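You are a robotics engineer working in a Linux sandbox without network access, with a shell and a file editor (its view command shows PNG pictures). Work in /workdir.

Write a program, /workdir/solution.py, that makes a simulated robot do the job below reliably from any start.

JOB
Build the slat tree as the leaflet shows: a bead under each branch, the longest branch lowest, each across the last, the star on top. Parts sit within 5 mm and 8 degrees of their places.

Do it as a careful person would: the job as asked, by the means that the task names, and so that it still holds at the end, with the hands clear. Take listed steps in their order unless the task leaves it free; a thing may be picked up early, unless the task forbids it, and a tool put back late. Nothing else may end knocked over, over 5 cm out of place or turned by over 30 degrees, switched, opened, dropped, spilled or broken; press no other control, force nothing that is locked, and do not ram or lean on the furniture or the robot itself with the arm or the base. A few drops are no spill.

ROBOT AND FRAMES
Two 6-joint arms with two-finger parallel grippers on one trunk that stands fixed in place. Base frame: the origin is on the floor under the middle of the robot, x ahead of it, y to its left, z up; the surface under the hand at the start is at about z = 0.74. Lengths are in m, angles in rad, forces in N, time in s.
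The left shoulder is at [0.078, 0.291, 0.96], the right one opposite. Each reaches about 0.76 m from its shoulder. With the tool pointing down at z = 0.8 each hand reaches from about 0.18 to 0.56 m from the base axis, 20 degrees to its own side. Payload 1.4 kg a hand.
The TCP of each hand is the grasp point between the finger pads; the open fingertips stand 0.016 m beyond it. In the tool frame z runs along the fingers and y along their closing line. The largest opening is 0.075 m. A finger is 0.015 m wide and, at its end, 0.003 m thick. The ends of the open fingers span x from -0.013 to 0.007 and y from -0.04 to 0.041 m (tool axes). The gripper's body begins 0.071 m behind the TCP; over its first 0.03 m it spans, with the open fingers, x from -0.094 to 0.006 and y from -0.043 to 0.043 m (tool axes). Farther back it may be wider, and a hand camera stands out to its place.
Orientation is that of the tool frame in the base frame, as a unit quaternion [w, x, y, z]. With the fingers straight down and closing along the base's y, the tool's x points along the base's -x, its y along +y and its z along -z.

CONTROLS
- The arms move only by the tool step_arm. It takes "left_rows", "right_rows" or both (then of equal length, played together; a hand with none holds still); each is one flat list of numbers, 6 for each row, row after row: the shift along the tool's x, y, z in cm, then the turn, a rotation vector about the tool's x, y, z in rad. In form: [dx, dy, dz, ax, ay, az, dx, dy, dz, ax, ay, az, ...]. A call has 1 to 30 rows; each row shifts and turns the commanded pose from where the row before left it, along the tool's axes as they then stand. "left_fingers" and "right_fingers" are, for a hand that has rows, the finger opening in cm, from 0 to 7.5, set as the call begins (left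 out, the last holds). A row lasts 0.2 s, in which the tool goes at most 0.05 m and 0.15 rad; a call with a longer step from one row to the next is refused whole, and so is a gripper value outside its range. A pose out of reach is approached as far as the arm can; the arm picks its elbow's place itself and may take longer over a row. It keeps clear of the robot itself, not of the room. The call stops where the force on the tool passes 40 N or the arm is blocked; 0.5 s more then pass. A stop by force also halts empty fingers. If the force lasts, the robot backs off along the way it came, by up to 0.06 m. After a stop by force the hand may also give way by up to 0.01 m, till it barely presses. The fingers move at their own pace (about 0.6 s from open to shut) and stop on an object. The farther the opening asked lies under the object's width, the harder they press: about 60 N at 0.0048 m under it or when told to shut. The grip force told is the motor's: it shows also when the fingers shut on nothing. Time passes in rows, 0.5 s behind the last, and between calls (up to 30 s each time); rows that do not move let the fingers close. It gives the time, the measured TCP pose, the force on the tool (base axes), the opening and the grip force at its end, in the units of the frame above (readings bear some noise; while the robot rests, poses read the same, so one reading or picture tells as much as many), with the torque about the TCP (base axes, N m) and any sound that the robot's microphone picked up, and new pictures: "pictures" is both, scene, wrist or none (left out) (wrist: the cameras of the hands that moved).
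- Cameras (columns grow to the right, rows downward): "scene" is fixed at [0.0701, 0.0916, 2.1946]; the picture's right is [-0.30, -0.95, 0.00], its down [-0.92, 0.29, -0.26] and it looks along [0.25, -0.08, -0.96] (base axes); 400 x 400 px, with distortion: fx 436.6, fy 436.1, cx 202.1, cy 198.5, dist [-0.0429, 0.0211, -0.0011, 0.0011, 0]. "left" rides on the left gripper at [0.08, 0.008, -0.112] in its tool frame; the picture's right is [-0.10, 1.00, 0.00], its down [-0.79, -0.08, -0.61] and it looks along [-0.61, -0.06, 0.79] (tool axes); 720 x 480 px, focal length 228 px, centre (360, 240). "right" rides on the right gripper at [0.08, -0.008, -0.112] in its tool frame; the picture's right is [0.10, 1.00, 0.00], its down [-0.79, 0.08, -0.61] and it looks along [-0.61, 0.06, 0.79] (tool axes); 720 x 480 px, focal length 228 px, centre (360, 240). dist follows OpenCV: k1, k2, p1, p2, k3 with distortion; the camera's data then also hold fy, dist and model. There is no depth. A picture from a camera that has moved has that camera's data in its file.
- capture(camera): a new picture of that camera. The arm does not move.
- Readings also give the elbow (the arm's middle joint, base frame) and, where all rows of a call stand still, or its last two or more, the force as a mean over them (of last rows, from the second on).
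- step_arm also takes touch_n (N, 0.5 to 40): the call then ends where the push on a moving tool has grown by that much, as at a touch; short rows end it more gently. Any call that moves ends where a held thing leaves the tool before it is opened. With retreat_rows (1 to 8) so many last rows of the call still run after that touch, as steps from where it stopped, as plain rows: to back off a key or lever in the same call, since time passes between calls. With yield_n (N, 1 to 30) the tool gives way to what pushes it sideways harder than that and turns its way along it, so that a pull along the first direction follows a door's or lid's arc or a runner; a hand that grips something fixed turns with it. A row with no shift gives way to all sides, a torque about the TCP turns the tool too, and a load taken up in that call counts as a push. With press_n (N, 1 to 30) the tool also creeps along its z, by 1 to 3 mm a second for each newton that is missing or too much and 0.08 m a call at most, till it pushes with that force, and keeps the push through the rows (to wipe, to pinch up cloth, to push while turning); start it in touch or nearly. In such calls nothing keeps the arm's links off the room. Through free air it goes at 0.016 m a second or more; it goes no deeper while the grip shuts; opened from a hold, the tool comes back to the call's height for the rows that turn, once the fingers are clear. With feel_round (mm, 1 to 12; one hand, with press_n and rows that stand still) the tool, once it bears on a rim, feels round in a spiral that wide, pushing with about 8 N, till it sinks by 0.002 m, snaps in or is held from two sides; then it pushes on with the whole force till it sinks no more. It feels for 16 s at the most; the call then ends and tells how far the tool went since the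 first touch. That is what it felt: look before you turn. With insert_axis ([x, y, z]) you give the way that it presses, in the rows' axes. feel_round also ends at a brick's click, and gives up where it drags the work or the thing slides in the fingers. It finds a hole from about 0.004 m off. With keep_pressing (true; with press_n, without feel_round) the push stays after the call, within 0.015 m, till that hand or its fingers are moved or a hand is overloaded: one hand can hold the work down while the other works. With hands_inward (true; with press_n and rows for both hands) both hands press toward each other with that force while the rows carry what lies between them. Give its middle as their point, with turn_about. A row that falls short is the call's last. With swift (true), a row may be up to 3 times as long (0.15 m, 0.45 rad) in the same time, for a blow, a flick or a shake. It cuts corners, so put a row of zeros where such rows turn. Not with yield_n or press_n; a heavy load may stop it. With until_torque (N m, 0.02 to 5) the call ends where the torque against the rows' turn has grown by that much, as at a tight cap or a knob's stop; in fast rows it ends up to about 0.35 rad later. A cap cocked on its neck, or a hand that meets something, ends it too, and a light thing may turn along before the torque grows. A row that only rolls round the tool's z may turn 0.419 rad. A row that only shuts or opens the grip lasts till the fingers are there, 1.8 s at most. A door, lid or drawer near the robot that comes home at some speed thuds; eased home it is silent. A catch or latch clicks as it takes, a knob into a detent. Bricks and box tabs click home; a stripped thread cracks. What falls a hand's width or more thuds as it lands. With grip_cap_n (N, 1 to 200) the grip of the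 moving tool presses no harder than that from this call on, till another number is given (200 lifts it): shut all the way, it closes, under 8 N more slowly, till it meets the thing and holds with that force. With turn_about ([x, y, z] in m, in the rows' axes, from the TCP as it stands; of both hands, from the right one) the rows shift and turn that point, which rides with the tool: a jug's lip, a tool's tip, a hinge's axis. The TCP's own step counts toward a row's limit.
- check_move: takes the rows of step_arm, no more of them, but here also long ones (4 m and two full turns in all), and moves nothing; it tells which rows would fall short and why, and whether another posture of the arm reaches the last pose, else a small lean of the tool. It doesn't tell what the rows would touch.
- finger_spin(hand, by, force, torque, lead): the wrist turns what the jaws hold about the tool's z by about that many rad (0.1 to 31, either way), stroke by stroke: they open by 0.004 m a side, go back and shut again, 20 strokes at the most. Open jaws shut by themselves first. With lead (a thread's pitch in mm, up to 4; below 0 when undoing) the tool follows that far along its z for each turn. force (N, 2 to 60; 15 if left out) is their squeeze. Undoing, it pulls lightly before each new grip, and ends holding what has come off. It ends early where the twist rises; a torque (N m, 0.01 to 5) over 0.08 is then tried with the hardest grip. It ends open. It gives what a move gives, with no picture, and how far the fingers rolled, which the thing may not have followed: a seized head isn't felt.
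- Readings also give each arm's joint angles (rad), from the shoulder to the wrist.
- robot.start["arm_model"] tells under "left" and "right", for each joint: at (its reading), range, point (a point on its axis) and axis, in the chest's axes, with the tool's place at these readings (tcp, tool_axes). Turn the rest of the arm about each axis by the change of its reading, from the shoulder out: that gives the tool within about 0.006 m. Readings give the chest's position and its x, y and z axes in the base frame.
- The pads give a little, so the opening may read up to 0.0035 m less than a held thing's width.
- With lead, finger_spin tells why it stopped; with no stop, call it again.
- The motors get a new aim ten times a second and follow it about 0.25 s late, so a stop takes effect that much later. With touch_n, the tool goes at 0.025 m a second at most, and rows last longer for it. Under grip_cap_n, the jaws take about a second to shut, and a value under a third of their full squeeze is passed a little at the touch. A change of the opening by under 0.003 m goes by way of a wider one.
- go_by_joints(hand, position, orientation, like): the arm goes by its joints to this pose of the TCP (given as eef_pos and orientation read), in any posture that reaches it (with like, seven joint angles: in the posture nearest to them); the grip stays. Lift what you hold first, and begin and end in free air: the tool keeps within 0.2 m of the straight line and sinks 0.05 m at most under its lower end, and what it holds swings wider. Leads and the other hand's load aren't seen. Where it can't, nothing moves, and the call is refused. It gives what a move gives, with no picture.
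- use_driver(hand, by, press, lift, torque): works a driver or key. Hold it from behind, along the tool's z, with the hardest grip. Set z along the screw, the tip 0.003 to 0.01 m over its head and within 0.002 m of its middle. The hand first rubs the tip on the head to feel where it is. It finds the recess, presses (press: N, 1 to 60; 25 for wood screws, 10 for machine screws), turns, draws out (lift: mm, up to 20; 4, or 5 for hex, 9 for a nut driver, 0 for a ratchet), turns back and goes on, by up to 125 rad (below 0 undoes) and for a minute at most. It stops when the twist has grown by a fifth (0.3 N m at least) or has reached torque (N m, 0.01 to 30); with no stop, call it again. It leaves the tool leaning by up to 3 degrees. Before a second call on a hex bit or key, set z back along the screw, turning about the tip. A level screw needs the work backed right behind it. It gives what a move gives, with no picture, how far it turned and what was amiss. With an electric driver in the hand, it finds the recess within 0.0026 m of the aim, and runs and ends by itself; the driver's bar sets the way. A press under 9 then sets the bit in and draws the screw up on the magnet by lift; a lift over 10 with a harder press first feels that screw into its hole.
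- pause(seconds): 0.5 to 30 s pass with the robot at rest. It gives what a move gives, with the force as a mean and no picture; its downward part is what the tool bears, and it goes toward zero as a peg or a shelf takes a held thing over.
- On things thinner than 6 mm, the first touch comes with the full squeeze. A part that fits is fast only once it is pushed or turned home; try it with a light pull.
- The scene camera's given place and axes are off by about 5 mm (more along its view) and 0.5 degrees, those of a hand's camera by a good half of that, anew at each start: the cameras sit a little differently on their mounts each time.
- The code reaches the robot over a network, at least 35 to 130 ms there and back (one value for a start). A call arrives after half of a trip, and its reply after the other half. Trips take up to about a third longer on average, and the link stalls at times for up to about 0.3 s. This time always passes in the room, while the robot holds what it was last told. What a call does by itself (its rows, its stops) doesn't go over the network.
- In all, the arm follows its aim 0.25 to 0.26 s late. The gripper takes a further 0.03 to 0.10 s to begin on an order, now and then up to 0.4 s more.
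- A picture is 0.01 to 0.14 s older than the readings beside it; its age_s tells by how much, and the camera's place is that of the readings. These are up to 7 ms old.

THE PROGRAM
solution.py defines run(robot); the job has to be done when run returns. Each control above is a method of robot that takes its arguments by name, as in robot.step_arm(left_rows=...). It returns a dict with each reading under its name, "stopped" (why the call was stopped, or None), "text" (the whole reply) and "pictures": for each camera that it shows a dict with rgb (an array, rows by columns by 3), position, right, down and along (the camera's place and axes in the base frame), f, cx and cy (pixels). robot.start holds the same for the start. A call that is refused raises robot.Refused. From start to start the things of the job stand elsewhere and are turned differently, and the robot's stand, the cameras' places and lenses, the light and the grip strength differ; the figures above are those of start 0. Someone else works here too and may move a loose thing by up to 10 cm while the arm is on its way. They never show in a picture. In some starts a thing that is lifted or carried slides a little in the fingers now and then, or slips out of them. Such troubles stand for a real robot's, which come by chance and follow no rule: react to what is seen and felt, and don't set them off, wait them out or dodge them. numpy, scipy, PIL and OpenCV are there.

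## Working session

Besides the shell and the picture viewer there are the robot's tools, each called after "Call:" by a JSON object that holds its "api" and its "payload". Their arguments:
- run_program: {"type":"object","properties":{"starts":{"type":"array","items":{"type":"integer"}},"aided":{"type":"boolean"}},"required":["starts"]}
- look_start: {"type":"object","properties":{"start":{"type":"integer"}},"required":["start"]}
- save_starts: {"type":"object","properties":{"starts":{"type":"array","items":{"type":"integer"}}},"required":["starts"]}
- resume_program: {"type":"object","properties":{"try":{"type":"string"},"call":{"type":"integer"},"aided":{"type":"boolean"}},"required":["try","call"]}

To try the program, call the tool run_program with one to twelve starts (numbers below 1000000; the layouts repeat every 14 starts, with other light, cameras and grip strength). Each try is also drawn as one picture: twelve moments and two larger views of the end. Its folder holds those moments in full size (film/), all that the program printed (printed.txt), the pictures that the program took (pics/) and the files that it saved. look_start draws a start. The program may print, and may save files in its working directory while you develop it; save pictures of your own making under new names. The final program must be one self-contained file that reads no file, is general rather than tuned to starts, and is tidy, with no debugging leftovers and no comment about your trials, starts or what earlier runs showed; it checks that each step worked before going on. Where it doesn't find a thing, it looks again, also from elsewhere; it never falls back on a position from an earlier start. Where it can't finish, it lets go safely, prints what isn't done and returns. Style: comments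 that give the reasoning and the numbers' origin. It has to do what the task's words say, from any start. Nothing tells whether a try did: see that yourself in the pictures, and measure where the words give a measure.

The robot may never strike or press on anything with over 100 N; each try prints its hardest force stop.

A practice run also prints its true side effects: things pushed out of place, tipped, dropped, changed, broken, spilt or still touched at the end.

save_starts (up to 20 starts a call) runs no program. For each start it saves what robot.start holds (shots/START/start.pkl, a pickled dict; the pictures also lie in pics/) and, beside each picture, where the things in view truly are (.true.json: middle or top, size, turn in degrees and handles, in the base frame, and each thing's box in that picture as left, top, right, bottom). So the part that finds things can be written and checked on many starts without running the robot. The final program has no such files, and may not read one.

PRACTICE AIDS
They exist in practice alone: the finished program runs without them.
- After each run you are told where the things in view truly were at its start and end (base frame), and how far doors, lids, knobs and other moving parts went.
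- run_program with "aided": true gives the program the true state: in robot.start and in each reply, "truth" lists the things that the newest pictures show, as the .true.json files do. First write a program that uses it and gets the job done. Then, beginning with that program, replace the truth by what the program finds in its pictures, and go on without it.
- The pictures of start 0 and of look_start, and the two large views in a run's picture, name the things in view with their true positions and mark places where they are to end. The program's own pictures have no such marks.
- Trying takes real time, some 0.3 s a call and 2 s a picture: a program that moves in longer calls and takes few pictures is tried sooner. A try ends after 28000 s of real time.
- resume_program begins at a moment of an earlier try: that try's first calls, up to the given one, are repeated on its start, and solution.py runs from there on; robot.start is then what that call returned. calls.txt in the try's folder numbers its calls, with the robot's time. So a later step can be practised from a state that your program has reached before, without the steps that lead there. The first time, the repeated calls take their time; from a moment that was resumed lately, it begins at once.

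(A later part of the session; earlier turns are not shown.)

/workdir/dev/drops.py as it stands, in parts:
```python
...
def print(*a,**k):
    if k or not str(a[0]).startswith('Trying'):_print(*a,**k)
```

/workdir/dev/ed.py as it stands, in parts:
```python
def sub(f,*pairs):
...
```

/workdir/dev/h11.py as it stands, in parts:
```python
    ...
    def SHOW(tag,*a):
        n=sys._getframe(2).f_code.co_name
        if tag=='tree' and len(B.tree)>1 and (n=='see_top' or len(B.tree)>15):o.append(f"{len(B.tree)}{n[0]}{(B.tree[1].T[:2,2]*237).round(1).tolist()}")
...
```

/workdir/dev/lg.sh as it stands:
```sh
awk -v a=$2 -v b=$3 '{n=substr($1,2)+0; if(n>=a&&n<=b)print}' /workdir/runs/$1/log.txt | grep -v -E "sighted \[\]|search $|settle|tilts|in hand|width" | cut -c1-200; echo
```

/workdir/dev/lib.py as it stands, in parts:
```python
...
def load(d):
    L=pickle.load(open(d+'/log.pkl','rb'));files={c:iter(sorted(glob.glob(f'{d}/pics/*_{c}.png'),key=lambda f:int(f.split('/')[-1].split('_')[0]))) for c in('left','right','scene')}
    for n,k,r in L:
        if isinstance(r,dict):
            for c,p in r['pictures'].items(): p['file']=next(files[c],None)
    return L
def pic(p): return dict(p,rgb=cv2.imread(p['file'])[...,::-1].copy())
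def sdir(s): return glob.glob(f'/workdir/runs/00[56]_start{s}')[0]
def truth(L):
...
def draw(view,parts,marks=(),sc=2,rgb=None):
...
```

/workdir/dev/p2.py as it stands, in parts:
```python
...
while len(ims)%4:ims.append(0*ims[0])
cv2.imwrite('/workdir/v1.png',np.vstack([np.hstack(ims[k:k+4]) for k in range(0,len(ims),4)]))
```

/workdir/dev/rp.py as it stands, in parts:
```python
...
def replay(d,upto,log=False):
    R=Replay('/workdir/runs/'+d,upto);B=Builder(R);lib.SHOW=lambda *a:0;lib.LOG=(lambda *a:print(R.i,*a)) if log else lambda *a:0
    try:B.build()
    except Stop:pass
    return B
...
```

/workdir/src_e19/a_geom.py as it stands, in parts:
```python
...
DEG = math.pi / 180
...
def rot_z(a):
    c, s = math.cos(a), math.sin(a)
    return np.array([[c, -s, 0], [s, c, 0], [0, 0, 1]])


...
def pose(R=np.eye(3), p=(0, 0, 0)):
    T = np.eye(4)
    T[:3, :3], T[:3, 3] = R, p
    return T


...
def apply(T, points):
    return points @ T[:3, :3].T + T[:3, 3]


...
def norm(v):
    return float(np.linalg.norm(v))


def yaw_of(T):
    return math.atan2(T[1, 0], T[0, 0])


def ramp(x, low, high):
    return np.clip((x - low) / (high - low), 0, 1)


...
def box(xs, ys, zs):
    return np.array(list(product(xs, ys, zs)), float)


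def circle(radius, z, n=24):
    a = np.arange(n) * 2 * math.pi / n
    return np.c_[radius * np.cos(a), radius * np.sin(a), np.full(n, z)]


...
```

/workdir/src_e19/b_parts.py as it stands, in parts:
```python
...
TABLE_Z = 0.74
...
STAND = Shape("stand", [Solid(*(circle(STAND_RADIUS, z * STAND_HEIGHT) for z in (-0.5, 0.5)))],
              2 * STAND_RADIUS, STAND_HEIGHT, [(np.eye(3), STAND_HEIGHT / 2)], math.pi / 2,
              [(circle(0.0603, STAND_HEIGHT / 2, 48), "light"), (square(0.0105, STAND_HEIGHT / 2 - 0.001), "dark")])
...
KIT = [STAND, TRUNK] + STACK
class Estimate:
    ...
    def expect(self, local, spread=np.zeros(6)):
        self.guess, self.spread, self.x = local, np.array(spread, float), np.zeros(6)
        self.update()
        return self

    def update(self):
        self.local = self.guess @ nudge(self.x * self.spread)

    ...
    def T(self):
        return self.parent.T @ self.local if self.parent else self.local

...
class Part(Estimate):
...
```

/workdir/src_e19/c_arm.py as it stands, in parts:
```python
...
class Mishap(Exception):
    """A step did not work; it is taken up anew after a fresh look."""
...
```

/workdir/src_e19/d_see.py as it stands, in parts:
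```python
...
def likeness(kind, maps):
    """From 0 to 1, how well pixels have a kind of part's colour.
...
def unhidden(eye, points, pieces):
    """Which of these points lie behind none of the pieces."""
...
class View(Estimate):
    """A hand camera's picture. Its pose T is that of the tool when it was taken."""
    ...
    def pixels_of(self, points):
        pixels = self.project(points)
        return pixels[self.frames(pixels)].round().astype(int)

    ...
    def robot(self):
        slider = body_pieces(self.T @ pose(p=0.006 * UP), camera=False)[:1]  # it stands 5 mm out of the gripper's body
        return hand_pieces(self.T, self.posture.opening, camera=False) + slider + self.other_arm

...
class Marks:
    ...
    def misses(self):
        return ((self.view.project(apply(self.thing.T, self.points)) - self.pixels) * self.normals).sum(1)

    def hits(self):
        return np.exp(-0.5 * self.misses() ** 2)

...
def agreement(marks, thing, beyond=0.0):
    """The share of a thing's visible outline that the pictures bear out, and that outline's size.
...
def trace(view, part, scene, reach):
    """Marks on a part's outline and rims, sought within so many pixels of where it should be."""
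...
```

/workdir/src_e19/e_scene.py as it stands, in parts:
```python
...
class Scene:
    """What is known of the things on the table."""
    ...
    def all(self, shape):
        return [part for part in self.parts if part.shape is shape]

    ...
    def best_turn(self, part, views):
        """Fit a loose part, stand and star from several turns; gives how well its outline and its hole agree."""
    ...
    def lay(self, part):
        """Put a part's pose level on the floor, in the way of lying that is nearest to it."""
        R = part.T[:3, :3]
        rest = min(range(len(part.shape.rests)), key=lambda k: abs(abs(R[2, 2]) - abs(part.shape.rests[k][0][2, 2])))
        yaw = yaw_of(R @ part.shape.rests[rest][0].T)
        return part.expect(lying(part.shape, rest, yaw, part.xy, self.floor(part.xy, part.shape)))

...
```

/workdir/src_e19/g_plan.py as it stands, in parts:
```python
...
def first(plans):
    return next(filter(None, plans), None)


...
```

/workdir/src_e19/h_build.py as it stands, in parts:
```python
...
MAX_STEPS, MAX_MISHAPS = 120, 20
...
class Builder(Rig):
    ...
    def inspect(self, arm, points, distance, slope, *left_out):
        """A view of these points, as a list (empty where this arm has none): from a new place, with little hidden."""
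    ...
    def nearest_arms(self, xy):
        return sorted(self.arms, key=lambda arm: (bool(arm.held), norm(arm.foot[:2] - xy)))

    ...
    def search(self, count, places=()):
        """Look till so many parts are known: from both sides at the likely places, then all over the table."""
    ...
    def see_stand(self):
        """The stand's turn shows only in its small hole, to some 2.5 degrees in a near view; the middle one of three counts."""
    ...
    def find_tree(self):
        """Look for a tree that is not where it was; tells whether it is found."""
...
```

```bash
cd /workdir/dev; cat > t41.py <<'E'
from rp import *
import lib
oc=Scene.chart
keep={}
def chart(s,views,arms):
    keep['v']=views; oc(s,views,arms)
Scene.chart=chart
for d in sys.argv[1:]:
    print(d);B=replay(d,25);V=keep['v'];S=B.scene
    L=load('/workdir/runs/'+d)
    t=[q for q in L[0][2]['truth'] if 'stand' in q['name']][0]
    st=Part(STAND,pose(rot_z(t['yaw']*DEG),t['centre']));print(S.best_turn(st,V),st.T[:3,3],t['centre'])
    oth=[p for p in S.things if p.shape is not STAND]
    ims=[]
    for i,v in enumerate(V):
        m=trace(v,st,oth,2);o=[(p,trace(v,p,S.things,2)) for p in S.parts if p.shape is not STAND]
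        al=np.array([agreement(k,p) for p,k in o])
        print(i,v.arm.name,'d %.2f'%norm(v.eye-st.T[:3,3]),[(k.kind,len(k.sought),len(k.points),round(k.hits().sum()/max(1,len(k.sought)),2),round(float(k.misses().mean()),2) if len(k.points) else 0,round(float(k.misses().std()),2) if len(k.points) else 0) for k in m],'others %.2f'%((al[:,0]*al[:,1]).sum()/al[:,1].sum()),'white',(v.maps[...,0]>250).mean().round(2))
        ims.append(draw(v,S.parts+[st],m,1))
    cv2.imwrite('/workdir/v1.png',np.vstack([np.hstack(ims[i:i+2]) for i in (2,10,12)]))
    for a in B.arms:print(a.name,a.errors['zero']/DEG,a.errors['sag']/DEG,a.errors['foot'],a.white)
E
python3 t41.py 033_start54 | sed 's/np.float64//g'
```

```text
033_start54
((0.4499453266239282), (0.9122276646098911)) [0.549 0.033 0.758] [0.548, 0.033, 0.758]
0 left d 0.48 [('stand', 55, 55, (0.82), -0.45, 0.52), ('light', 47, 43, (0.61), -0.53, 0.85)] others 0.87 white 0.0
1 right d 0.49 [('stand', 21, 13, (0.54), -0.35, 0.46), ('light', 12, 7, (0.35), -0.91, 0.69)] others 0.64 white 0.14
2 left d 0.50 [('stand', 37, 37, (0.81), -0.54, 0.44), ('light', 29, 27, (0.61), -0.62, 0.8)] others 0.87 white 0.0
3 right d 0.51 [('stand', 62, 34, (0.5), -0.21, 0.42), ('light', 54, 30, (0.24), -1.3, 0.45)] others 0.77 white 0.13
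4 left d 0.49 [('stand', 80, 80, (0.75), -0.64, 0.53), ('light', 72, 62, (0.57), -0.58, 0.85)] others 0.88 white 0.0
5 right d 0.52 [('stand', 89, 47, (0.42), -0.4, 0.65), ('light', 76, 31, (0.19), -1.26, 0.41)] others 0.74 white 0.2
6 left d 0.62 [('stand', 31, 31, (0.75), -0.67, 0.48), ('light', 26, 22, (0.58), -0.51, 0.81)] others 0.89 white 0.0
7 right d 0.65 [('stand', 81, 42, (0.44), -0.08, 0.58), ('light', 66, 44, (0.28), -1.34, 0.24)] others 0.61 white 0.19
8 left d 0.60 [] others 0.78 white 0.0
9 right d 0.64 [('stand', 81, 44, (0.46), -0.15, 0.6), ('light', 68, 53, (0.4), -1.15, 0.4)] others 0.71 white 0.26
10 left d 0.49 [('stand', 71, 71, (0.8), -0.41, 0.6), ('light', 60, 54, (0.67), -0.52, 0.66)] others 0.84 white 0.0
11 right d 0.53 [('stand', 66, 33, (0.47), -0.0, 0.39), ('light', 54, 37, (0.26), -1.4, 0.21)] others 0.71 white 0.37
12 left d 0.39 [('stand', 13, 13, (0.47), -1.24, 0.26), ('light', 10, 10, (0.78), -0.69, 0.18)] others 0.75 white 0.0
13 right d 0.43 [('stand', 103, 57, (0.42), -0.58, 0.58), ('light', 84, 26, (0.16), -1.16, 0.44)] others 0.48 white 0.31
14 left d 0.36 [('stand', 95, 95, (0.38), -1.42, 0.46), ('light', 94, 68, (0.48), -0.85, 0.5), ('dark', 17, 17, (0.95), 0.24, 0.21)] others 0.90 white 0.0
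15 right d 0.38 [('stand', 114, 41, (0.16), -1.29, 0.67), ('light', 116, 32, (0.17), -0.96, 0.43), ('dark', 18, 18, (0.9), 0.37, 0.31)] others 0.69 white 0.25
16 left d 0.33 [('stand', 108, 108, (0.66), -0.49, 0.96), ('light', 87, 62, (0.42), -0.61, 0.97), ('dark', 9, 9, (0.85), 0.15, 0.59)] others 0.86 white 0.0
17 right d 0.37 [('stand', 85, 58, (0.53), -0.51, 0.64), ('light', 66, 22, (0.16), -1.22, 0.25)] others 0.79 white 0.25
18 left d 0.42 [] others nan white 0.0
19 right d 0.46 [('stand', 123, 75, (0.48), -0.5, 0.67), ('light', 103, 45, (0.25), -1.06, 0.27)] others 0.70 white 0.29
20 left d 0.45 [] others nan white 0.0
21 right d 0.49 [] others 0.82 white 0.11
22 left d 0.54 [] others 0.89 white 0.0
23 right d 0.58 [] others 0.81 white 0.19
left [-0.76   0.732 -0.172 -2.29  -2.703  0.618] [0.    0.02  0.061 0.196 0.043 0.   ] [ 0.003 -0.02   0.     0.001 -0.001  0.001] [-0.008  0.033]
right [-0.505  0.527  0.093  0.533 -1.833  2.53 ] [0.    0.028 0.077 0.207 0.047 0.   ] [-0.005 -0.021  0.    -0.001  0.     0.001] [-0.015  0.026]/workdir/dev/t41.py:18: RuntimeWarning: invalid value encountered in scalar divide
  print(i,v.arm.name,'d %.2f'%norm(v.eye-st.T[:3,3]),[(k.kind,len(k.sought),len(k.points),round(k.hits().sum()/max(1,len(k.sought)),2),round(float(k.misses().mean()),2) if len(k.points) else 0,round(float(k.misses().std()),2) if len(k.points) else 0) for k in m],'others %.2f'%((al[:,0]*al[:,1]).sum()/al[:,1].sum()),'white',(v.maps[...,0]>250).mean().round(2))
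```

View /workdir/v1.png

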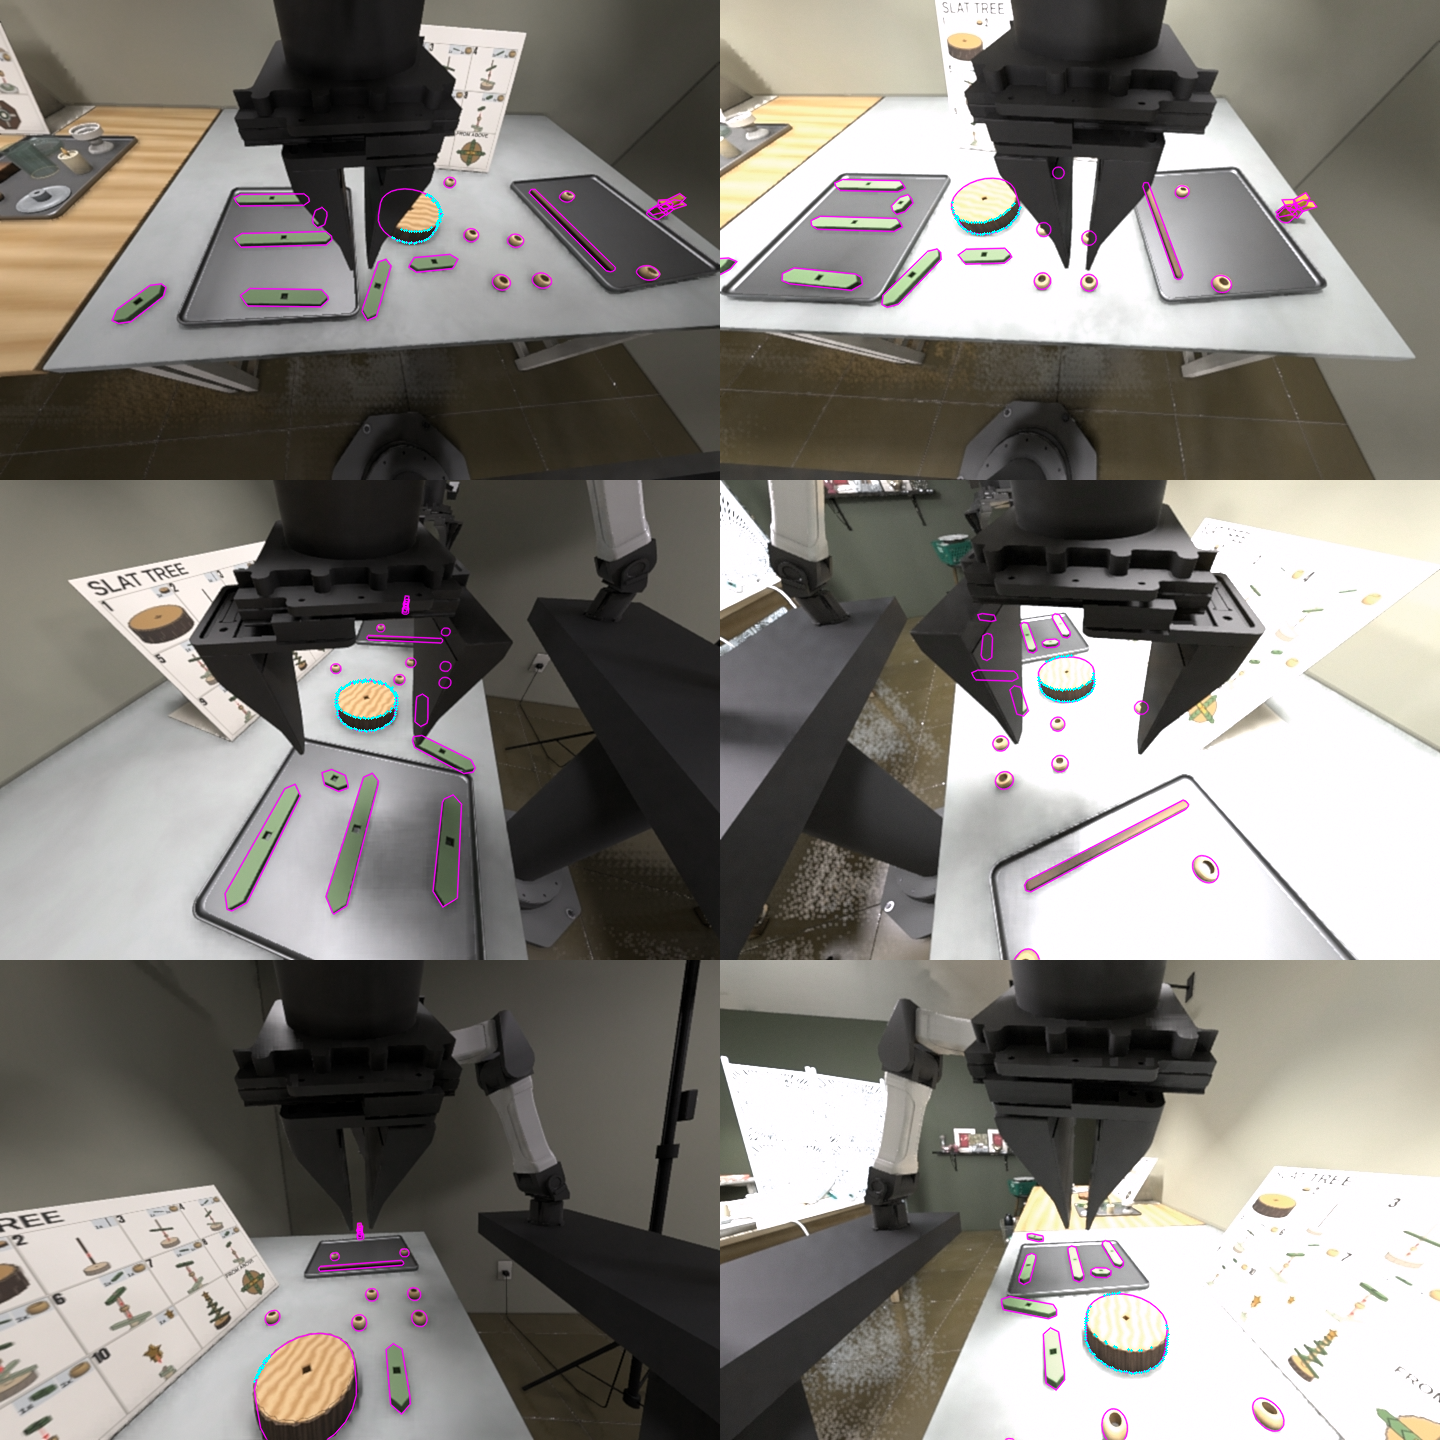

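Call:
{"api": "save_starts", "payload": {"starts": [1000,1001,1002,1003,1004,1005,1006,1007,1008,1009,1010,1011,1012,1013,1014,1015,1016,1017,1018,1019]}}

```text
shots/1000: start.pkl, pics/000_scene.true.json, pics/000_right.true.json, pics/000_left.true.json
shots/1001: start.pkl, pics/000_scene.true.json, pics/000_right.true.json, pics/000_left.true.json
shots/1002: start.pkl, pics/000_scene.true.json, pics/000_right.true.json, pics/000_left.true.json
shots/1003: start.pkl, pics/000_scene.true.json, pics/000_right.true.json, pics/000_left.true.json
shots/1004: start.pkl, pics/000_scene.true.json, pics/000_right.true.json, pics/000_left.true.json
shots/1005: start.pkl, pics/000_scene.true.json, pics/000_right.true.json, pics/000_left.true.json
shots/1006: start.pkl, pics/000_scene.true.json, pics/000_right.true.json, pics/000_left.true.json
shots/1007: start.pkl, pics/000_scene.true.json, pics/000_right.true.json, pics/000_left.true.json
shots/1008: start.pkl, pics/000_scene.true.json, pics/000_right.true.json, pics/000_left.true.json
shots/1009: start.pkl, pics/000_scene.true.json, pics/000_right.true.json, pics/000_left.true.json
shots/1010: start.pkl, pics/000_scene.true.json, pics/000_right.true.json, pics/000_left.true.json
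shots/1011: start.pkl, pics/000_scene.true.json, pics/000_right.true.json, pics/000_left.true.json
shots/1012: start.pkl, pics/000_scene.true.json, pics/000_right.true.json, pics/000_left.true.json
shots/1013: start.pkl, pics/000_scene.true.json, pics/000_right.true.json, pics/000_left.true.json
shots/1014: start.pkl, pics/000_scene.true.json, pics/000_right.true.json, pics/000_left.true.json
shots/1015: start.pkl, pics/000_scene.true.json, pics/000_right.true.json, pics/000_left.true.json
shots/1016: start.pkl, pics/000_scene.true.json, pics/000_right.true.json, pics/000_left.true.json
shots/1017: start.pkl, pics/000_scene.true.json, pics/000_right.true.json, pics/000_left.true.json
shots/1018: start.pkl, pics/000_scene.true.json, pics/000_right.true.json, pics/000_left.true.json
shots/1019: start.pkl, pics/000_scene.true.json, pics/000_right.true.json, pics/000_left.true.json
```

```bash
cd /workdir/dev; cat > t42.py <<'E'
import glob,cv2,numpy as np,re
seen={}
for d in sorted(glob.glob('/workdir/runs/*_start*'))+sorted(glob.glob('/workdir/shots/*')):
    s=int(re.findall(r'\d+',d)[-1])
    if s in seen: continue
    o=[]
    for c in('left','right'):
        f=sorted(glob.glob(f'{d}/pics/*000_{c}.png')+glob.glob(f'{d}/pics/{c}.png'))
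        if not f:break
        im=cv2.imread(f[0]);g=im.mean(2)
        o+= [g.mean(),(im.min(2)>250).mean()*100]
    else: seen[s]=o
rows=sorted([(o[k],o[k+1],s,'LR'[k//2]) for s,o in seen.items() for k in(0,2)])
print(len(rows));print(' '.join(f'{s}{c}:{m:.0f}/{w:.0f}' for m,w,s,c in rows[:12]));print(np.percentile([r[0] for r in rows],[5,25,50,75,95]))
print(' '.join(f'{s}{c}:{m:.0f}/{w:.0f}' for m,w,s,c in rows[-25:]))
print(' '.join(f'{s}{c}:{m:.0f}/{w:.0f}' for m,w,s,c in sorted(rows,key=lambda r:r[1])[-25:]))
print('both',sorted((round(min(o[1],o[3]),1),s) for s,o in seen.items())[-8:])
E
python3 t42.py | sed 's/np.float64//g'; ls ../shots/1000 ../shots/1000/pics
```

```text
168
12R:58/0 33L:64/0 7R:65/0 62L:70/0 61R:72/0 43R:72/0 60R:73/0 62R:73/0 1002R:74/0 22R:74/0 25R:75/0 9R:75/0
[ 74.05268634  83.19934172  89.89541667  98.77307967 108.23699822]
50L:102/1 15L:102/0 4L:102/0 39R:102/0 31R:103/0 1008R:103/0 1019L:103/1 45R:103/0 8L:104/0 55L:104/0 16L:106/0 38R:106/2 1003L:107/0 1001L:107/0 1012L:108/0 20L:108/0 1012R:108/1 20R:109/0 56L:109/0 45L:111/1 51R:112/2 41R:116/5 63L:116/1 28R:118/0 54R:136/13
53R:101/0 28R:118/0 31R:103/0 42R:98/0 1003L:107/0 1006R:95/0 1011R:92/0 1009R:100/0 45L:111/1 48R:99/1 50L:102/1 1019L:103/1 63L:116/1 1012R:108/1 24L:101/1 51R:112/2 5R:100/2 11R:100/2 38R:106/2 37R:95/3 24R:100/3 19R:95/4 33R:101/4 41R:116/5 54R:136/13
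both [((0.0), 1014), ((0.0), 1015), ((0.0), 1016), ((0.0), 1017), ((0.0), 1018), ((0.0), 1019), ((0.1), 1012), ((1.1), 24)]
../shots/1000:
pics
start.pkl

../shots/1000/pics:
000_left.json
000_left.png
000_left.true.json
000_right.json
000_right.png
000_right.true.json
000_scene.json
000_scene.png
000_scene.true.json
```

```bash
cd /workdir/dev; cat > t43.py <<'E'
from rp import *
import lib
oc=Scene.chart
keep={}
def chart(s,views,arms):
    keep['v']=views; oc(s,views,arms)
Scene.chart=chart
ov=View.__init__
def vi(s,arm,picture,other):
    ov(s,arm,picture,other);s.rgb=picture['rgb']
View.__init__=vi
B=replay(sys.argv[1],25);V=keep['v'];S=B.scene
st=Part(STAND,pose(p=[.547,.033,.758]));S.parts.append(st)
for kind,pts in(('branch',[[.015,0,.006],[-.015,0,.006]]),('bead',[[.0092,0,.008],[-.0092,0,.008],[0,.0092,.008],[0,-.0092,.008]]),('stand',circle(.035,.018,8)),('trunk',[[0,0,.05],[0,0,-.05]]),('star',[[0,0,.002]])):
    o=[]
    for v in V[1::2]:
        for p in S.parts:
            if p.shape.kind==kind and norm(v.eye-p.T[:3,3])<(.35 if kind=='bead' else .7):
                P=apply(p.T,np.array(pts));P=P[unhidden(v.eye,P,v.robot())]
                for u,w in v.pixels_of(P):o.append([*v.rgb[w,u],*v.maps[w,u]])
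    o=np.array(o);print(kind,len(o))
    for a,b in((0,100),(100,150),(150,190),(190,215),(215,230),(230,240),(240,247),(247,256)):
        k=o[(o[:,3]>=a)&(o[:,3]<b)]
        if len(k):print('  ',a,len(k),np.median(k,0),'like',likeness(kind,k[:,3:]).mean().round(2))
E
python3 t43.py 033_start54
```

```text
branch 67
   150 2 [146.    178.5   125.5   162.741  -0.182   0.315] like 1.0
   190 3 [189.    230.    166.    210.445  -0.178   0.3  ] like 1.0
   215 6 [198.5   242.5   174.5   221.535  -0.178   0.295] like 1.0
   230 16 [221.    255.    194.    237.35   -0.119   0.239] like 0.89
   240 21 [236.    255.    209.    243.662  -0.06    0.166] like 0.29
   247 19 [250.    255.    222.    249.042  -0.008   0.109] like 0.0
bead 33
   190 2 [240.5   199.5   140.    204.976   0.196   0.315] like 1.0
   215 2 [254.5   224.5   162.    226.345   0.139   0.293] like 0.88
   230 2 [255.    231.5   173.5   231.914   0.113   0.252] like 0.95
   240 4 [255.    252.5   187.    246.      0.028   0.264] like 0.0
   247 23 [255.    255.    238.    253.062   0.016   0.047] like 0.0
stand 69
   240 5 [253.    253.    190.    245.633   0.016   0.241] like 0.0
   247 64 [255.    255.    235.    252.228   0.015   0.057] like 0.0
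trunk 18
   0 1 [94.    76.    62.    79.786  0.216  0.164] like 1.0
   100 7 [164.    135.    111.    140.935   0.202   0.151] like 1.0
   150 8 [192.5   157.5   128.    164.452   0.21    0.176] like 1.0
   190 2 [236.    194.    158.5   202.511   0.208   0.172] like 1.0
star 7
   100 7 [154.    119.     48.    121.072   0.258   0.829] like 1.0
```

```bash
cd /workdir/dev; cat ed.py; cat > t44.py <<'E'
from rp import *
import lib
oc=Scene.chart
keep={}
def chart(s,views,arms):
    keep['v']=views; oc(s,views,arms)
Scene.chart=chart
for d in sys.argv[1:]:
    B=replay(d,24);V=keep['v'];S=B.scene
    L=load('/workdir/runs/'+d)
    out=[]
    for kind in('stand','trunk','star','branch','bead'):
        r=[]
        for a in(0,1):
            al=np.array([agreement([m for v in V[a::2] for m in trace(v,p,S.things,2)],p) for p in S.parts if p.shape.kind==kind]+[(0,0)])
            r.append('%.2f'%((al[:,0]*al[:,1]).sum()/max(1,al[:,1].sum())))
        out.append(kind+' '+'/'.join(r))
    print(d,len(S.parts),len(S.fixtures),' '.join(out),np.round(B.arms[0].white,2),np.round(B.arms[1].white,2),flush=True)
E
A="033_start54 033_start63 033_start58 033_start62 025_start41"; B="025_start51 024_start28 024_start33 024_start37 033_start60"
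python3 t44.py $A > /tmp/o1 & python3 t44.py $B > /tmp/o2; wait; cat /tmp/o1 /tmp/o2
```

```text
def sub(f,*pairs):
    import glob
    f=f if '/' in f else glob.glob(f'/workdir/src/{f}_*.py')[0];s=open(f).read()
    for a,b in zip(pairs[::2],pairs[1::2]):
        if isinstance(a,tuple):
            i=s.index(a[0]);j=s.index(a[1],i) if a[1] else len(s);s=s[:i]+b+s[j:]
        else:
            assert a in s,a
            s=s.replace(a,b)
    open(f,'w').write(s)
033_start54 16 4 stand 0.00/0.00 trunk 0.88/0.94 star 0.76/0.68 branch 0.90/0.72 bead 0.81/0.57 [-0.01  0.03] [-0.02  0.03]
033_start63 17 4 stand 0.57/0.66 trunk 0.85/0.98 star 0.64/0.79 branch 0.87/0.92 bead 0.80/0.83 [-0.01  0.05] [-0.03  0.04]
033_start58 16 4 stand 0.65/0.62 trunk 0.88/0.98 star 0.55/0.78 branch 0.86/0.89 bead 0.84/0.84 [0.03 0.01] [-0.04  0.04]
033_start62 17 4 stand 0.66/0.65 trunk 0.95/0.98 star 0.71/0.75 branch 0.91/0.89 bead 0.88/0.87 [-0.05  0.05] [-0.02  0.06]
025_start41 17 4 stand 0.68/0.70 trunk 0.96/0.99 star 0.68/0.80 branch 0.91/0.90 bead 0.85/0.91 [-0.04 -0.  ] [-0.06 -0.01]
025_start51 17 4 stand 0.70/0.74 trunk 0.95/0.98 star 0.79/0.78 branch 0.88/0.86 bead 0.87/0.87 [-0.01  0.06] [0.   0.07]
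024_start28 17 4 stand 0.61/0.70 trunk 0.91/0.99 star 0.74/0.79 branch 0.90/0.91 bead 0.81/0.85 [-0.04 -0.03] [-0.05 -0.  ]
024_start33 17 4 stand 0.68/0.67 trunk 0.94/0.98 star 0.90/0.75 branch 0.91/0.93 bead 0.86/0.82 [0.01 0.04] [-0.    0.05]
024_start37 17 4 stand 0.69/0.71 trunk 0.96/0.97 star 0.79/0.71 branch 0.90/0.84 bead 0.88/0.84 [0.07 0.07] [-0.01  0.03]
033_start60 17 4 stand 0.71/0.69 trunk 0.91/0.98 star 0.78/0.83 branch 0.90/0.91 bead 0.88/0.88 [0.02 0.1 ] [-0.01  0.11]
```

```bash
cd /workdir/dev; cat > e20.py <<'E'
from ed import sub
sub('d',
('def tint(rgb):','def hull_of'),
'''def tint(rgb, cast=0):
    """log(R/G) and log(G/B), less the camera's cast: they tell colours apart however bright the light is."""
    logs = np.log(cv2.GaussianBlur(rgb.astype(np.float32), (0, 0), 0.6) + 4) - cast
    logs = np.minimum(logs, math.log(253 + 4) - np.max(cast))  # so grey stays grey where a channel is at its ceiling
    return logs[..., :2] - logs[..., 1:]


def likeness(kind, maps):
    """From 0 to 1, how well pixels have a kind of part's colour.

    Against the grey table the tints are: branch -0.17, 0.28; bead 0.15, 0.25;
    stand 0.22, 0.33; trunk and bark 0.19, 0.16; star 0.24, 0.85.
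    """
    red, yellow = maps[..., 1], maps[..., 2]
    if kind == "trunk":
        return ramp(red, 0.04, 0.15) * ramp(red - 0.62 * yellow, -0.02, 0.04)
    # Overexposed, the lighter parts keep only their lack of blue.
    washed = ramp(maps[..., 0], 236, 244) * ramp(yellow, 0.02, 0.07)
    if kind == "branch":
        return np.maximum(washed, ramp(-red, 0.03, 0.13) * ramp(yellow, 0, 0.1))
    if kind == "star":
        return ramp(yellow, 0.3, 0.6) * np.maximum(washed, ramp(red, 0.03, 0.1))
    return np.maximum(washed, ramp(red + 0.3 * yellow, 0.06, 0.18) * ramp(red - 0.36 * yellow, -0.01, 0.02))


''',
('        tints = tint(rgb)\n','    def update(self):\n        super().update()\n        self.tool'),
'''        if arm.cast is None:  # the camera's colour cast, from the table's brighter half
            u, v = self.pixels_of(box(np.arange(0.3, 0.7, 0.01), np.arange(-0.4, 0.4, 0.01), [TABLE_Z])).T
            light, logs = rgb[v, u].max(1), np.log(rgb[v, u] + np.float32(4))
            arm.cast = np.median((logs - logs[:, 1:2])[(light > np.percentile(light[light < 235], 30)) & (light < 235)], 0)
        self.maps = np.dstack([rgb @ np.float32([0.299, 0.587, 0.114]), tint(rgb, arm.cast)])

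''',
'''        return np.exp(-0.5 * self.misses() ** 2)
''','''        """From 0 to 1, whether each mark lies within a pixel of its place (on the uneven bark, within 2.5 mm)."""
        return np.exp(-0.5 * (self.misses() / (2.5 * self.noise if self.kind in ("stand", "light") else 1)) ** 2)
''')
sub('c','self.white = None','self.cast = None')
E
python3 e20.py; python3 -c "import numpy; print(numpy.__version__)"; sed -i 's/\.white/.cast/g' t44.py; grep -ln "\.white" *.py
A="033_start54 033_start63 033_start58 033_start62 025_start41"; B="025_start51 024_start28 024_start33 024_start37 033_start60"
python3 t44.py $A > /tmp/o1 & python3 t44.py $B > /tmp/o2; wait; cat /tmp/o1 /tmp/o2
```

```text
2.3.5
e20.py
p1.py
t41.py
033_start54 17 4 stand 0.75/0.56 trunk 0.88/0.93 star 0.76/0.70 branch 0.90/0.87 bead 0.80/0.68 [-0.01  0.   -0.03] [-0.02  0.   -0.03]
033_start63 17 4 stand 0.70/0.72 trunk 0.85/0.98 star 0.64/0.79 branch 0.87/0.92 bead 0.80/0.83 [-0.01  0.   -0.05] [-0.03  0.   -0.04]
033_start58 16 4 stand 0.71/0.75 trunk 0.88/0.98 star 0.56/0.78 branch 0.86/0.89 bead 0.84/0.84 [ 0.03  0.   -0.01] [-0.04  0.   -0.04]
033_start62 17 4 stand 0.76/0.76 trunk 0.95/0.98 star 0.72/0.76 branch 0.91/0.89 bead 0.88/0.87 [-0.05  0.   -0.05] [-0.02  0.   -0.06]
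025_start41 17 4 stand 0.77/0.78 trunk 0.96/0.99 star 0.69/0.80 branch 0.91/0.90 bead 0.85/0.91 [-0.04  0.    0.01] [-0.06  0.    0.01]
025_start51 17 4 stand 0.80/0.83 trunk 0.95/0.98 star 0.79/0.78 branch 0.88/0.86 bead 0.87/0.88 [-0.01  0.   -0.06] [ 0.    0.   -0.07]
024_start28 17 4 stand 0.70/0.78 trunk 0.91/0.99 star 0.74/0.78 branch 0.90/0.91 bead 0.81/0.87 [-0.04  0.    0.03] [-0.05  0.    0.  ]
024_start33 17 4 stand 0.79/0.76 trunk 0.95/0.98 star 0.90/0.75 branch 0.91/0.93 bead 0.86/0.86 [ 0.01  0.   -0.04] [ 0.    0.   -0.05]
024_start37 17 4 stand 0.79/0.79 trunk 0.96/0.97 star 0.79/0.71 branch 0.90/0.84 bead 0.87/0.84 [ 0.07  0.   -0.07] [-0.01  0.   -0.03]
033_start60 17 4 stand 0.80/0.79 trunk 0.91/0.98 star 0.78/0.83 branch 0.90/0.91 bead 0.88/0.88 [ 0.02  0.   -0.1 ] [-0.01  0.   -0.11]
```

```bash
cd /workdir/dev; cat > e21.py <<'E'
from ed import sub
sub('d','def tint(rgb, cast=0):','def tint(rgb, cast):')
sub('h',
('    def see_stand(self):','    def see_loose'),
'''    def see_stand(self):
        """The stand's turn shows only in its small hole, to some 2.5 degrees in a near view; the middle one of three counts."""
        stand, turns = self.tree[0], []
        for _ in range(6):
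            hole, before = apply(stand.T, STAND.rims[1][0]), stand.T
            views = first(self.inspect(arm, hole, 0.15, 65 * DEG, stand) for arm in self.nearest_arms(stand.xy))
            if self.scene.best_turn(stand, views or [])[1] > 0.5:
                turns.append(np.exp(4j * yaw_of(self.scene.lay(stand).T)))  # a quarter turn makes no difference
            else:
                stand.expect(before)
                self.find_tree()
            SHOW('stand', views, [stand], [m for m in trace(views[0], stand, [], 2) if m.kind == "dark"]) if views else 0
            if len(turns) == 3:
                break
        if not turns:
            raise Mishap("the stand's hole can't be seen")
        middle = min(turns, key=lambda turn: abs(np.subtract(turns, turn)).sum())
        stand.expect(pose(rot_z(np.angle(middle) / 4), stand.T[:3, 3]))

''',
'''        self.search(len(self.scene.parts) + len(places), places)
        seat = self.seat()
''','''        self.search(len(self.scene.parts) + len(places), places)
        if not self.tree:
            return self.begin()
        seat = self.seat()
''',
'''    def make_room(self, part):''','''    def begin(self):
        """Look for what the survey has missed, and take the stand for the tree's foot."""
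        self.search(len(KIT))
        self.tree = self.scene.all(STAND)
        if not self.tree:
            raise Mishap("no stand is to be seen")
        self.see_stand()

    def make_room(self, part):''',
'''        self.search(len(KIT))
        self.tree, mishaps = self.scene.all(STAND), 0
        self.see_stand()
        for _ in range(MAX_STEPS):
            if 0 < len(self.tree) < len(KIT) and mishaps < MAX_MISHAPS:''','''        mishaps = 0
        for _ in range(MAX_STEPS):
            if len(self.tree) < len(KIT) and mishaps < MAX_MISHAPS:''')
E
python3 e21.py; bash lg.sh 033_start60 25 60;  bash lg.sh 033_start61 190 235; grep settle ../runs/033_start61/log.txt | awk '{n=substr($1,2)+0; if(n>=190&&n<=235)print}'; bash lg.sh 033_start61 555 600; bash lg.sh 033_start57 190 250
```

```text
[26 14s] stand stand 0.00/0 d[ 0.4 -2.   0. ] tilt 0.0/0 yaw 52.4/144 z0.758
[28 14s] stand stand 0.00/0 d[ 2.  -1.6  0. ] tilt 0.0/0 yaw 51.9/144 z0.758
[30 14s] stand stand 0.00/0 d[ 0.9 -2.2  0. ] tilt 0.0/0 yaw 52.7/144 z0.758
[30 14s] take trunk right -15.0 0.9679
[33 14s] before trunk 0.96/257 d[0.5 0.  0. ] tilt 90.0/90 yaw 179.6/-90 z0.749
[37 15s] MISHAP the right hand missed the trunk
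[40 15s] sighted [('trunk', 0.95, array([ 403.06, -336.79,  752.44]))]
[44 15s] examined trunk 0.84/554 d[-0.6  1.3  5. ] tilt 90.0/90 yaw 178.8/-91 z0.749
[44 15s] admitted trunk True 3 [ 405.42 -336.74  753.97] [-1.  0.  0.]
[44 15s] take trunk right -15.0 0.9701
[47 15s] before trunk 0.92/253 d[-3.8  0.1  4.9] tilt 90.0/90 yaw 178.8/-91 z0.749
[47 15s] MISHAP the trunk is no longer where it was
[50 15s] sighted [('trunk', 0.99, array([ 405.8 , -337.19,  747.65])), ('trunk', 0.97, array([ 405.56, -338.76,  751.24]))]
[54 16s] examined trunk 0.97/504 d[ 0.6  0.2 -0. ] tilt 90.0/90 yaw 178.7/-91 z0.749
[54 16s] admitted trunk True 3 [ 406.64 -337.77  748.99] [-1. -0.  0.]
[54 16s] take trunk right -15.0 0.9678
[57 16s] before trunk 0.94/255 d[-0.1  0.4 -0.1] tilt 90.0/90 yaw 178.7/-91 z0.749

[191 39s] tree stand 0.55/173 d[-0.7 -1.3  0.6] tilt 0.1/0 yaw -6.6/-6 z0.758 | trunk 0.95/269 d[ 0.5 -0.3 -0.7] tilt 0.9/179 yaw -6.5/84 z0.867
[191 39s] STANDS 5 [-2.94 -2.12]
[191 44s] push 158 mm branch left
[194 44s] before branch 0.86/211 d[ 1.1 -0.1  0.4] tilt 0.0/0 yaw 113.4/-67 z0.746
[201 44s] MISHAP the left hand is held up
[204 44s] sighted [('158 mm branch', 0.95, array([748.41, 388.75, 746.45])), ('158 mm branch', 0.87, array([745.64, 387.51, 748.66]))]
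[206 45s] examined branch 0.94/254 d[ 0.1 -0.3  0.7] tilt 0.0/0 yaw 113.2/-67 z0.746
[206 45s] admitted 158 mm branch True 2 [748.14 388.66 746.66] [0. 0. 1.]
[206 50s] push 158 mm branch left
[209 50s] before branch 0.88/81 d[-0.4 -0.2  0.7] tilt 0.0/0 yaw 113.1/-67 z0.746
[216 50s] MISHAP the left hand is held up
[219 50s] sighted [('158 mm branch', 0.95, array([748.3 , 387.49, 746.9 ])), ('158 mm branch', 0.9, array([746.29, 387.59, 748.58]))]
[221 51s] examined branch 0.90/294 d[-0.2 -1.3  1.3] tilt 0.0/0 yaw 113.0/-67 z0.746
[221 51s] admitted 158 mm branch True 2 [747.76 387.71 747.29] [0. 0. 1.]
[221 56s] push 158 mm branch left
[224 56s] before branch 0.76/217 d[ 0.  -0.8  0.8] tilt 0.0/0 yaw 113.2/-67 z0.746
[230 56s] tip down [ 0.59 -0.32  0.79] [-14.   -3.5   3.8]
[231 56s] pulled [2.44 2.38 2.  ] [ 8.4  2.7 -3.5] goal [693.41 345.21 747.29] 113.0221
[235 56s] sighted [('158 mm branch', 0.92, array([708.06, 352.71, 748.4 ])), ('158 mm branch', 0.85, array([705.95, 351.76, 750.51]))]

[195 44s] settle [-1.28  3.73  2.28] [-15.5  -3.5   3.3]
[196 44s] settle [-2.07  0.88 -2.8 ] [-13.9  -3.1   3.7]
[197 44s] settle [-1.4  -0.99 -2.68] [-6.8 -1.  -0.3]
[198 44s] settle [2.98 0.57 4.96] [ 6.6  0.6 -1.1]
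[199 44s] settle [-2.18  0.31 -4.25] [13.3  3.1 -4.3]
[210 50s] settle [-0.    1.67  1.68] [-14.   -3.3   3.9]
[211 50s] settle [-1.19  2.07  0.07] [-10.9  -2.1   4.4]
[212 50s] settle [-3.6   0.35 -6.89] [ 8.6  1.5 -1.5]
[213 50s] settle [4.85 1.62 7.99] [-6.3 -0.1  1. ]
[214 50s] settle [-2.94 -0.98 -5.79] [ 8.6  2.2 -1.8]
[225 56s] settle [-0.71  3.62  2.22] [-11.   -3.8   2.8]
[226 56s] settle [-2.78  0.6  -3.81] [3.9 1.3 1. ]
[227 56s] settle [2.13 0.69 4.42] [1.  0.3 0.8]
[228 56s] settle [-1.35 -0.58 -1.92] [ 9.3  1.  -1.9]
[229 56s] settle [1.3  0.01 2.4 ] [-3.7 -1.5  1.2]
[556 89s] tree stand 0.84/20 d[-0.6 -3.7  0.3] tilt 0.0/0 yaw -6.4/-6 z0.758 | trunk 0.88/47 d[-0.6 -1.3  0.7] tilt 0.3/180 yaw -6.4/83 z0.866 | branch 0.89/86 d[-0.4 -2.   0.4] tilt 0.3/0 yaw 83.5/83
[556 89s] off -0.012 [-0.16 -0.11  0.25] [-0.06  0.02 -0.08] [ 8.4 -2.2  1.5]
[558 89s] tree stand 0.69/49 d[-1.1 -1.4  0.5] tilt 0.1/0 yaw -6.4/-6 z0.758 | trunk 0.77/53 d[-0.5 -0.7  0.7] tilt 0.1/180 yaw -6.4/83 z0.866 | branch 0.91/66 d[-0.4 -1.1  0.6] tilt 0.4/0 yaw 83.9/83
[558 89s] down 0.0205 [0.21 1.07 2.7 ] [ 4.6 -1.4  2. ] miss [0.05 0.51] lean [0.05 0.61]
[560 89s] tree stand 0.50/91 d[-0.8 -0.2  0.7] tilt 0.0/0 yaw -6.4/-6 z0.758 | trunk 0.71/80 d[-0.8 -0.8  0.2] tilt 0.2/180 yaw -6.4/83 z0.866 | branch 0.72/72 d[-0.5 -4.9 -1.2] tilt 1.2/0 yaw 84.4/83
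[560 89s] down 0.0 [0.54 0.52 1.03] [-0.5  0.3  2.5] miss [0.07 0.61] lean [0.09 0.82]
[563 89s] tree stand 0.43/92 d[0.3 0.2 0.7] tilt 0.0/0 yaw -6.3/-6 z0.758 | trunk 0.76/73 d[-0.  -1.1  0.5] tilt 0.2/180 yaw -6.3/83 z0.866
[563 89s] STANDS 14 [-0.7   0.31]
[563 89s] take bead left 52.0 3.2208
[567 90s] before bead 0.85/61 d[ 3.  -1.7  0.3] tilt 0.0/0 yaw 34.4/-66 z0.748
[569 90s] MISHAP the left hand can't reach a pose
[571 90s] sighted [('bead', 0.62, array([ 819.99, -131.26,  754.3 ])), ('bead', 0.58, array([828.87, -96.96, 749.91]))]
[571 90s] examined bead 0.00/0 d[ 130.  -122.3    4. ] tilt 65.0/0 yaw 9.9/-66 z0.748
[571 90s] admitted bead False 1 [ 819.99 -131.26  752.  ] [0.   0.91 0.42]
[571 90s] examined bead 0.00/0 d[138.9 -88.    0. ] tilt 0.0/0 yaw 164.1/-66 z0.748
[571 90s] admitted bead False 1 [828.87 -96.96 748.  ] [0. 0. 1.]
[575 90s] sighted [('bead', 0.75, array([684.93,  -7.42, 752.46])), ('bead', 0.62, array([767.99, -17.68, 751.13])), ('bead', 0.57, array([817.2 ,  83.68, 754.66]))]
[578 91s] examined bead 0.70/71 d[-8.1  2.8  7.8] tilt 65.2/0 yaw 68.9/-66 z0.748
[578 91s] admitted bead True 2 [681.9   -6.16 755.83] [0.05 0.91 0.42]
[578 92s] push bead left
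[581 92s] before bead 0.23/82 d[-8.4  7.9  6.7] tilt 65.2/0 yaw 68.0/-66 z0.748
[581 92s] MISHAP the bead is no longer where it was
[583 92s] sighted [('bead', 0.82, array([689.17,  -9.2 , 749.  ])), ('bead', 0.64, array([829.08, -98.01, 750.19])), ('bead', 0.62, array([ 820.1 , -132.84,  753.29])), ('bead', 0.55, array([768.36, -
[586 92s] examined bead 0.82/65 d[-3.4 -0.9  4.6] tilt 0.0/0 yaw 20.6/-66 z0.748
[586 92s] admitted bead True 2 [686.56  -9.92 752.62] [0. 0. 1.]
[586 92s] take bead left 52.0 2.2064
[590 93s] before bead 0.56/64 d[-6.   3.7  3.2] tilt 0.0/0 yaw 20.6/-66 z0.748
[590 93s] MISHAP the bead is no longer where it was
[592 93s] sighted [('bead', 0.6, array([821.8 , -99.58, 753.73]))]
[592 93s] examined bead 0.00/0 d[131.8 -90.6   4. ] tilt 65.0/0 yaw 135.1/-66 z0.748
[592 93s] admitted bead False 1 [821.8  -99.58 752.  ] [0.   0.91 0.42]
[595 93s] sighted [('bead', 0.78, array([690.31, -10.37, 749.1 ])), ('bead', 0.63, array([761.25, -23.55, 753.27])), ('bead', 0.6, array([812.95,  70.13, 754.3 ])), ('bead', 0.58, array([ 817.4 , -157
[597 93s] examined bead 0.82/90 d[ 1.4 -2.1  0. ] tilt 0.0/0 yaw 134.6/-66 z0.748
[597 93s] admitted bead True 2 [691.35 -11.09 748.05] [0. 0. 1.]
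[597 94s] push bead left
[600 94s] before bead 0.84/63 d[ 1.5 -3.1  0.3] tilt 0.0/0 yaw 134.6/-66 z0.748

[190 51s] before branch 0.91/195 d[0.7 0.6 0.6] tilt 0.0/0 yaw 117.1/-63 z0.746
[195 51s] tip down [2.27 0.02 3.78] [-10.4  -1.5   5. ]
[197 51s] pulled [7.9  3.25 6.28] [ 8.6  0.8 -1.7] goal [649.7  286.05 746.1 ] 117.1221
[201 51s] sighted [('158 mm branch', 0.85, array([652.2 , 290.16, 747.39])), ('158 mm branch', 0.8, array([651.31, 290.12, 748.25]))]
[205 52s] examined branch 0.88/422 d[0.4 0.2 1.1] tilt 0.0/0 yaw 105.4/-74 z0.746
[205 52s] admitted 158 mm branch True 3 [652.43 290.18 747.14] [0. 0. 1.]
[205 54s] push 158 mm branch left
[208 54s] before branch 0.88/166 d[0.7 0.3 1.5] tilt 0.0/0 yaw 105.5/-74 z0.746
[211 54s] tip down [1.95 1.13 3.92] [-7.8  1.   5.2]
[212 54s] pulled [6.24 4.29 4.88] [ 8.7 -0.5 -2. ] goal [636.77 211.22 747.14] 105.3529
[216 54s] sighted [('158 mm branch', 0.84, array([639.26, 214.75, 746.74])), ('158 mm branch', 0.78, array([638.24, 214.66, 747.75]))]
[220 55s] examined branch 0.87/410 d[0.2 1.6 0.8] tilt 0.0/0 yaw 96.4/-83 z0.746
[220 55s] admitted 158 mm branch True 3 [639.21 214.58 746.8 ] [0. 0. 1.]
[220 65s] MISHAP no hand gets at the 158 mm branch
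[222 65s] sighted [('158 mm branch', 0.9, array([639.9 , 212.97, 746.19])), ('158 mm branch', 0.84, array([637.59, 213.64, 748.66]))]
[226 65s] examined branch 0.86/340 d[-0.2  0.2  1.3] tilt 0.0/0 yaw 96.4/-83 z0.746
[226 65s] admitted 158 mm branch True 3 [638.78 213.23 747.35] [0. 0. 1.]
[226 76s] push neighbour
[230 76s] before branch 0.93/128 d[ 1.4 -0.2  0.2] tilt 0.0/0 yaw 70.3/71 z0.746
[233 76s] tip down [ 2.63 -0.69  3.74] [-4.4  1.8  5.9]
[234 76s] pulled [7.09 0.39 5.91] [ 7.9 -1.2 -1.5] goal [578.76 151.74 746.12] 70.5572
[238 76s] sighted [('92 mm branch', 0.93, array([582.34, 152.57, 746.89])), ('92 mm branch', 0.87, array([580.78, 153.1 , 749.32]))]
[242 77s] examined branch 0.91/315 d[1.3 0.5 0.9] tilt 0.0/0 yaw 74.2/74 z0.746
[242 77s] admitted 92 mm branch True 3 [582.29 152.5  746.85] [0. 0. 1.]
[242 80s] push 158 mm branch left
[248 81s] before branch 0.89/155 d[-0.1  0.6  0.6] tilt 0.0/0 yaw 96.8/-83 z0.746
```

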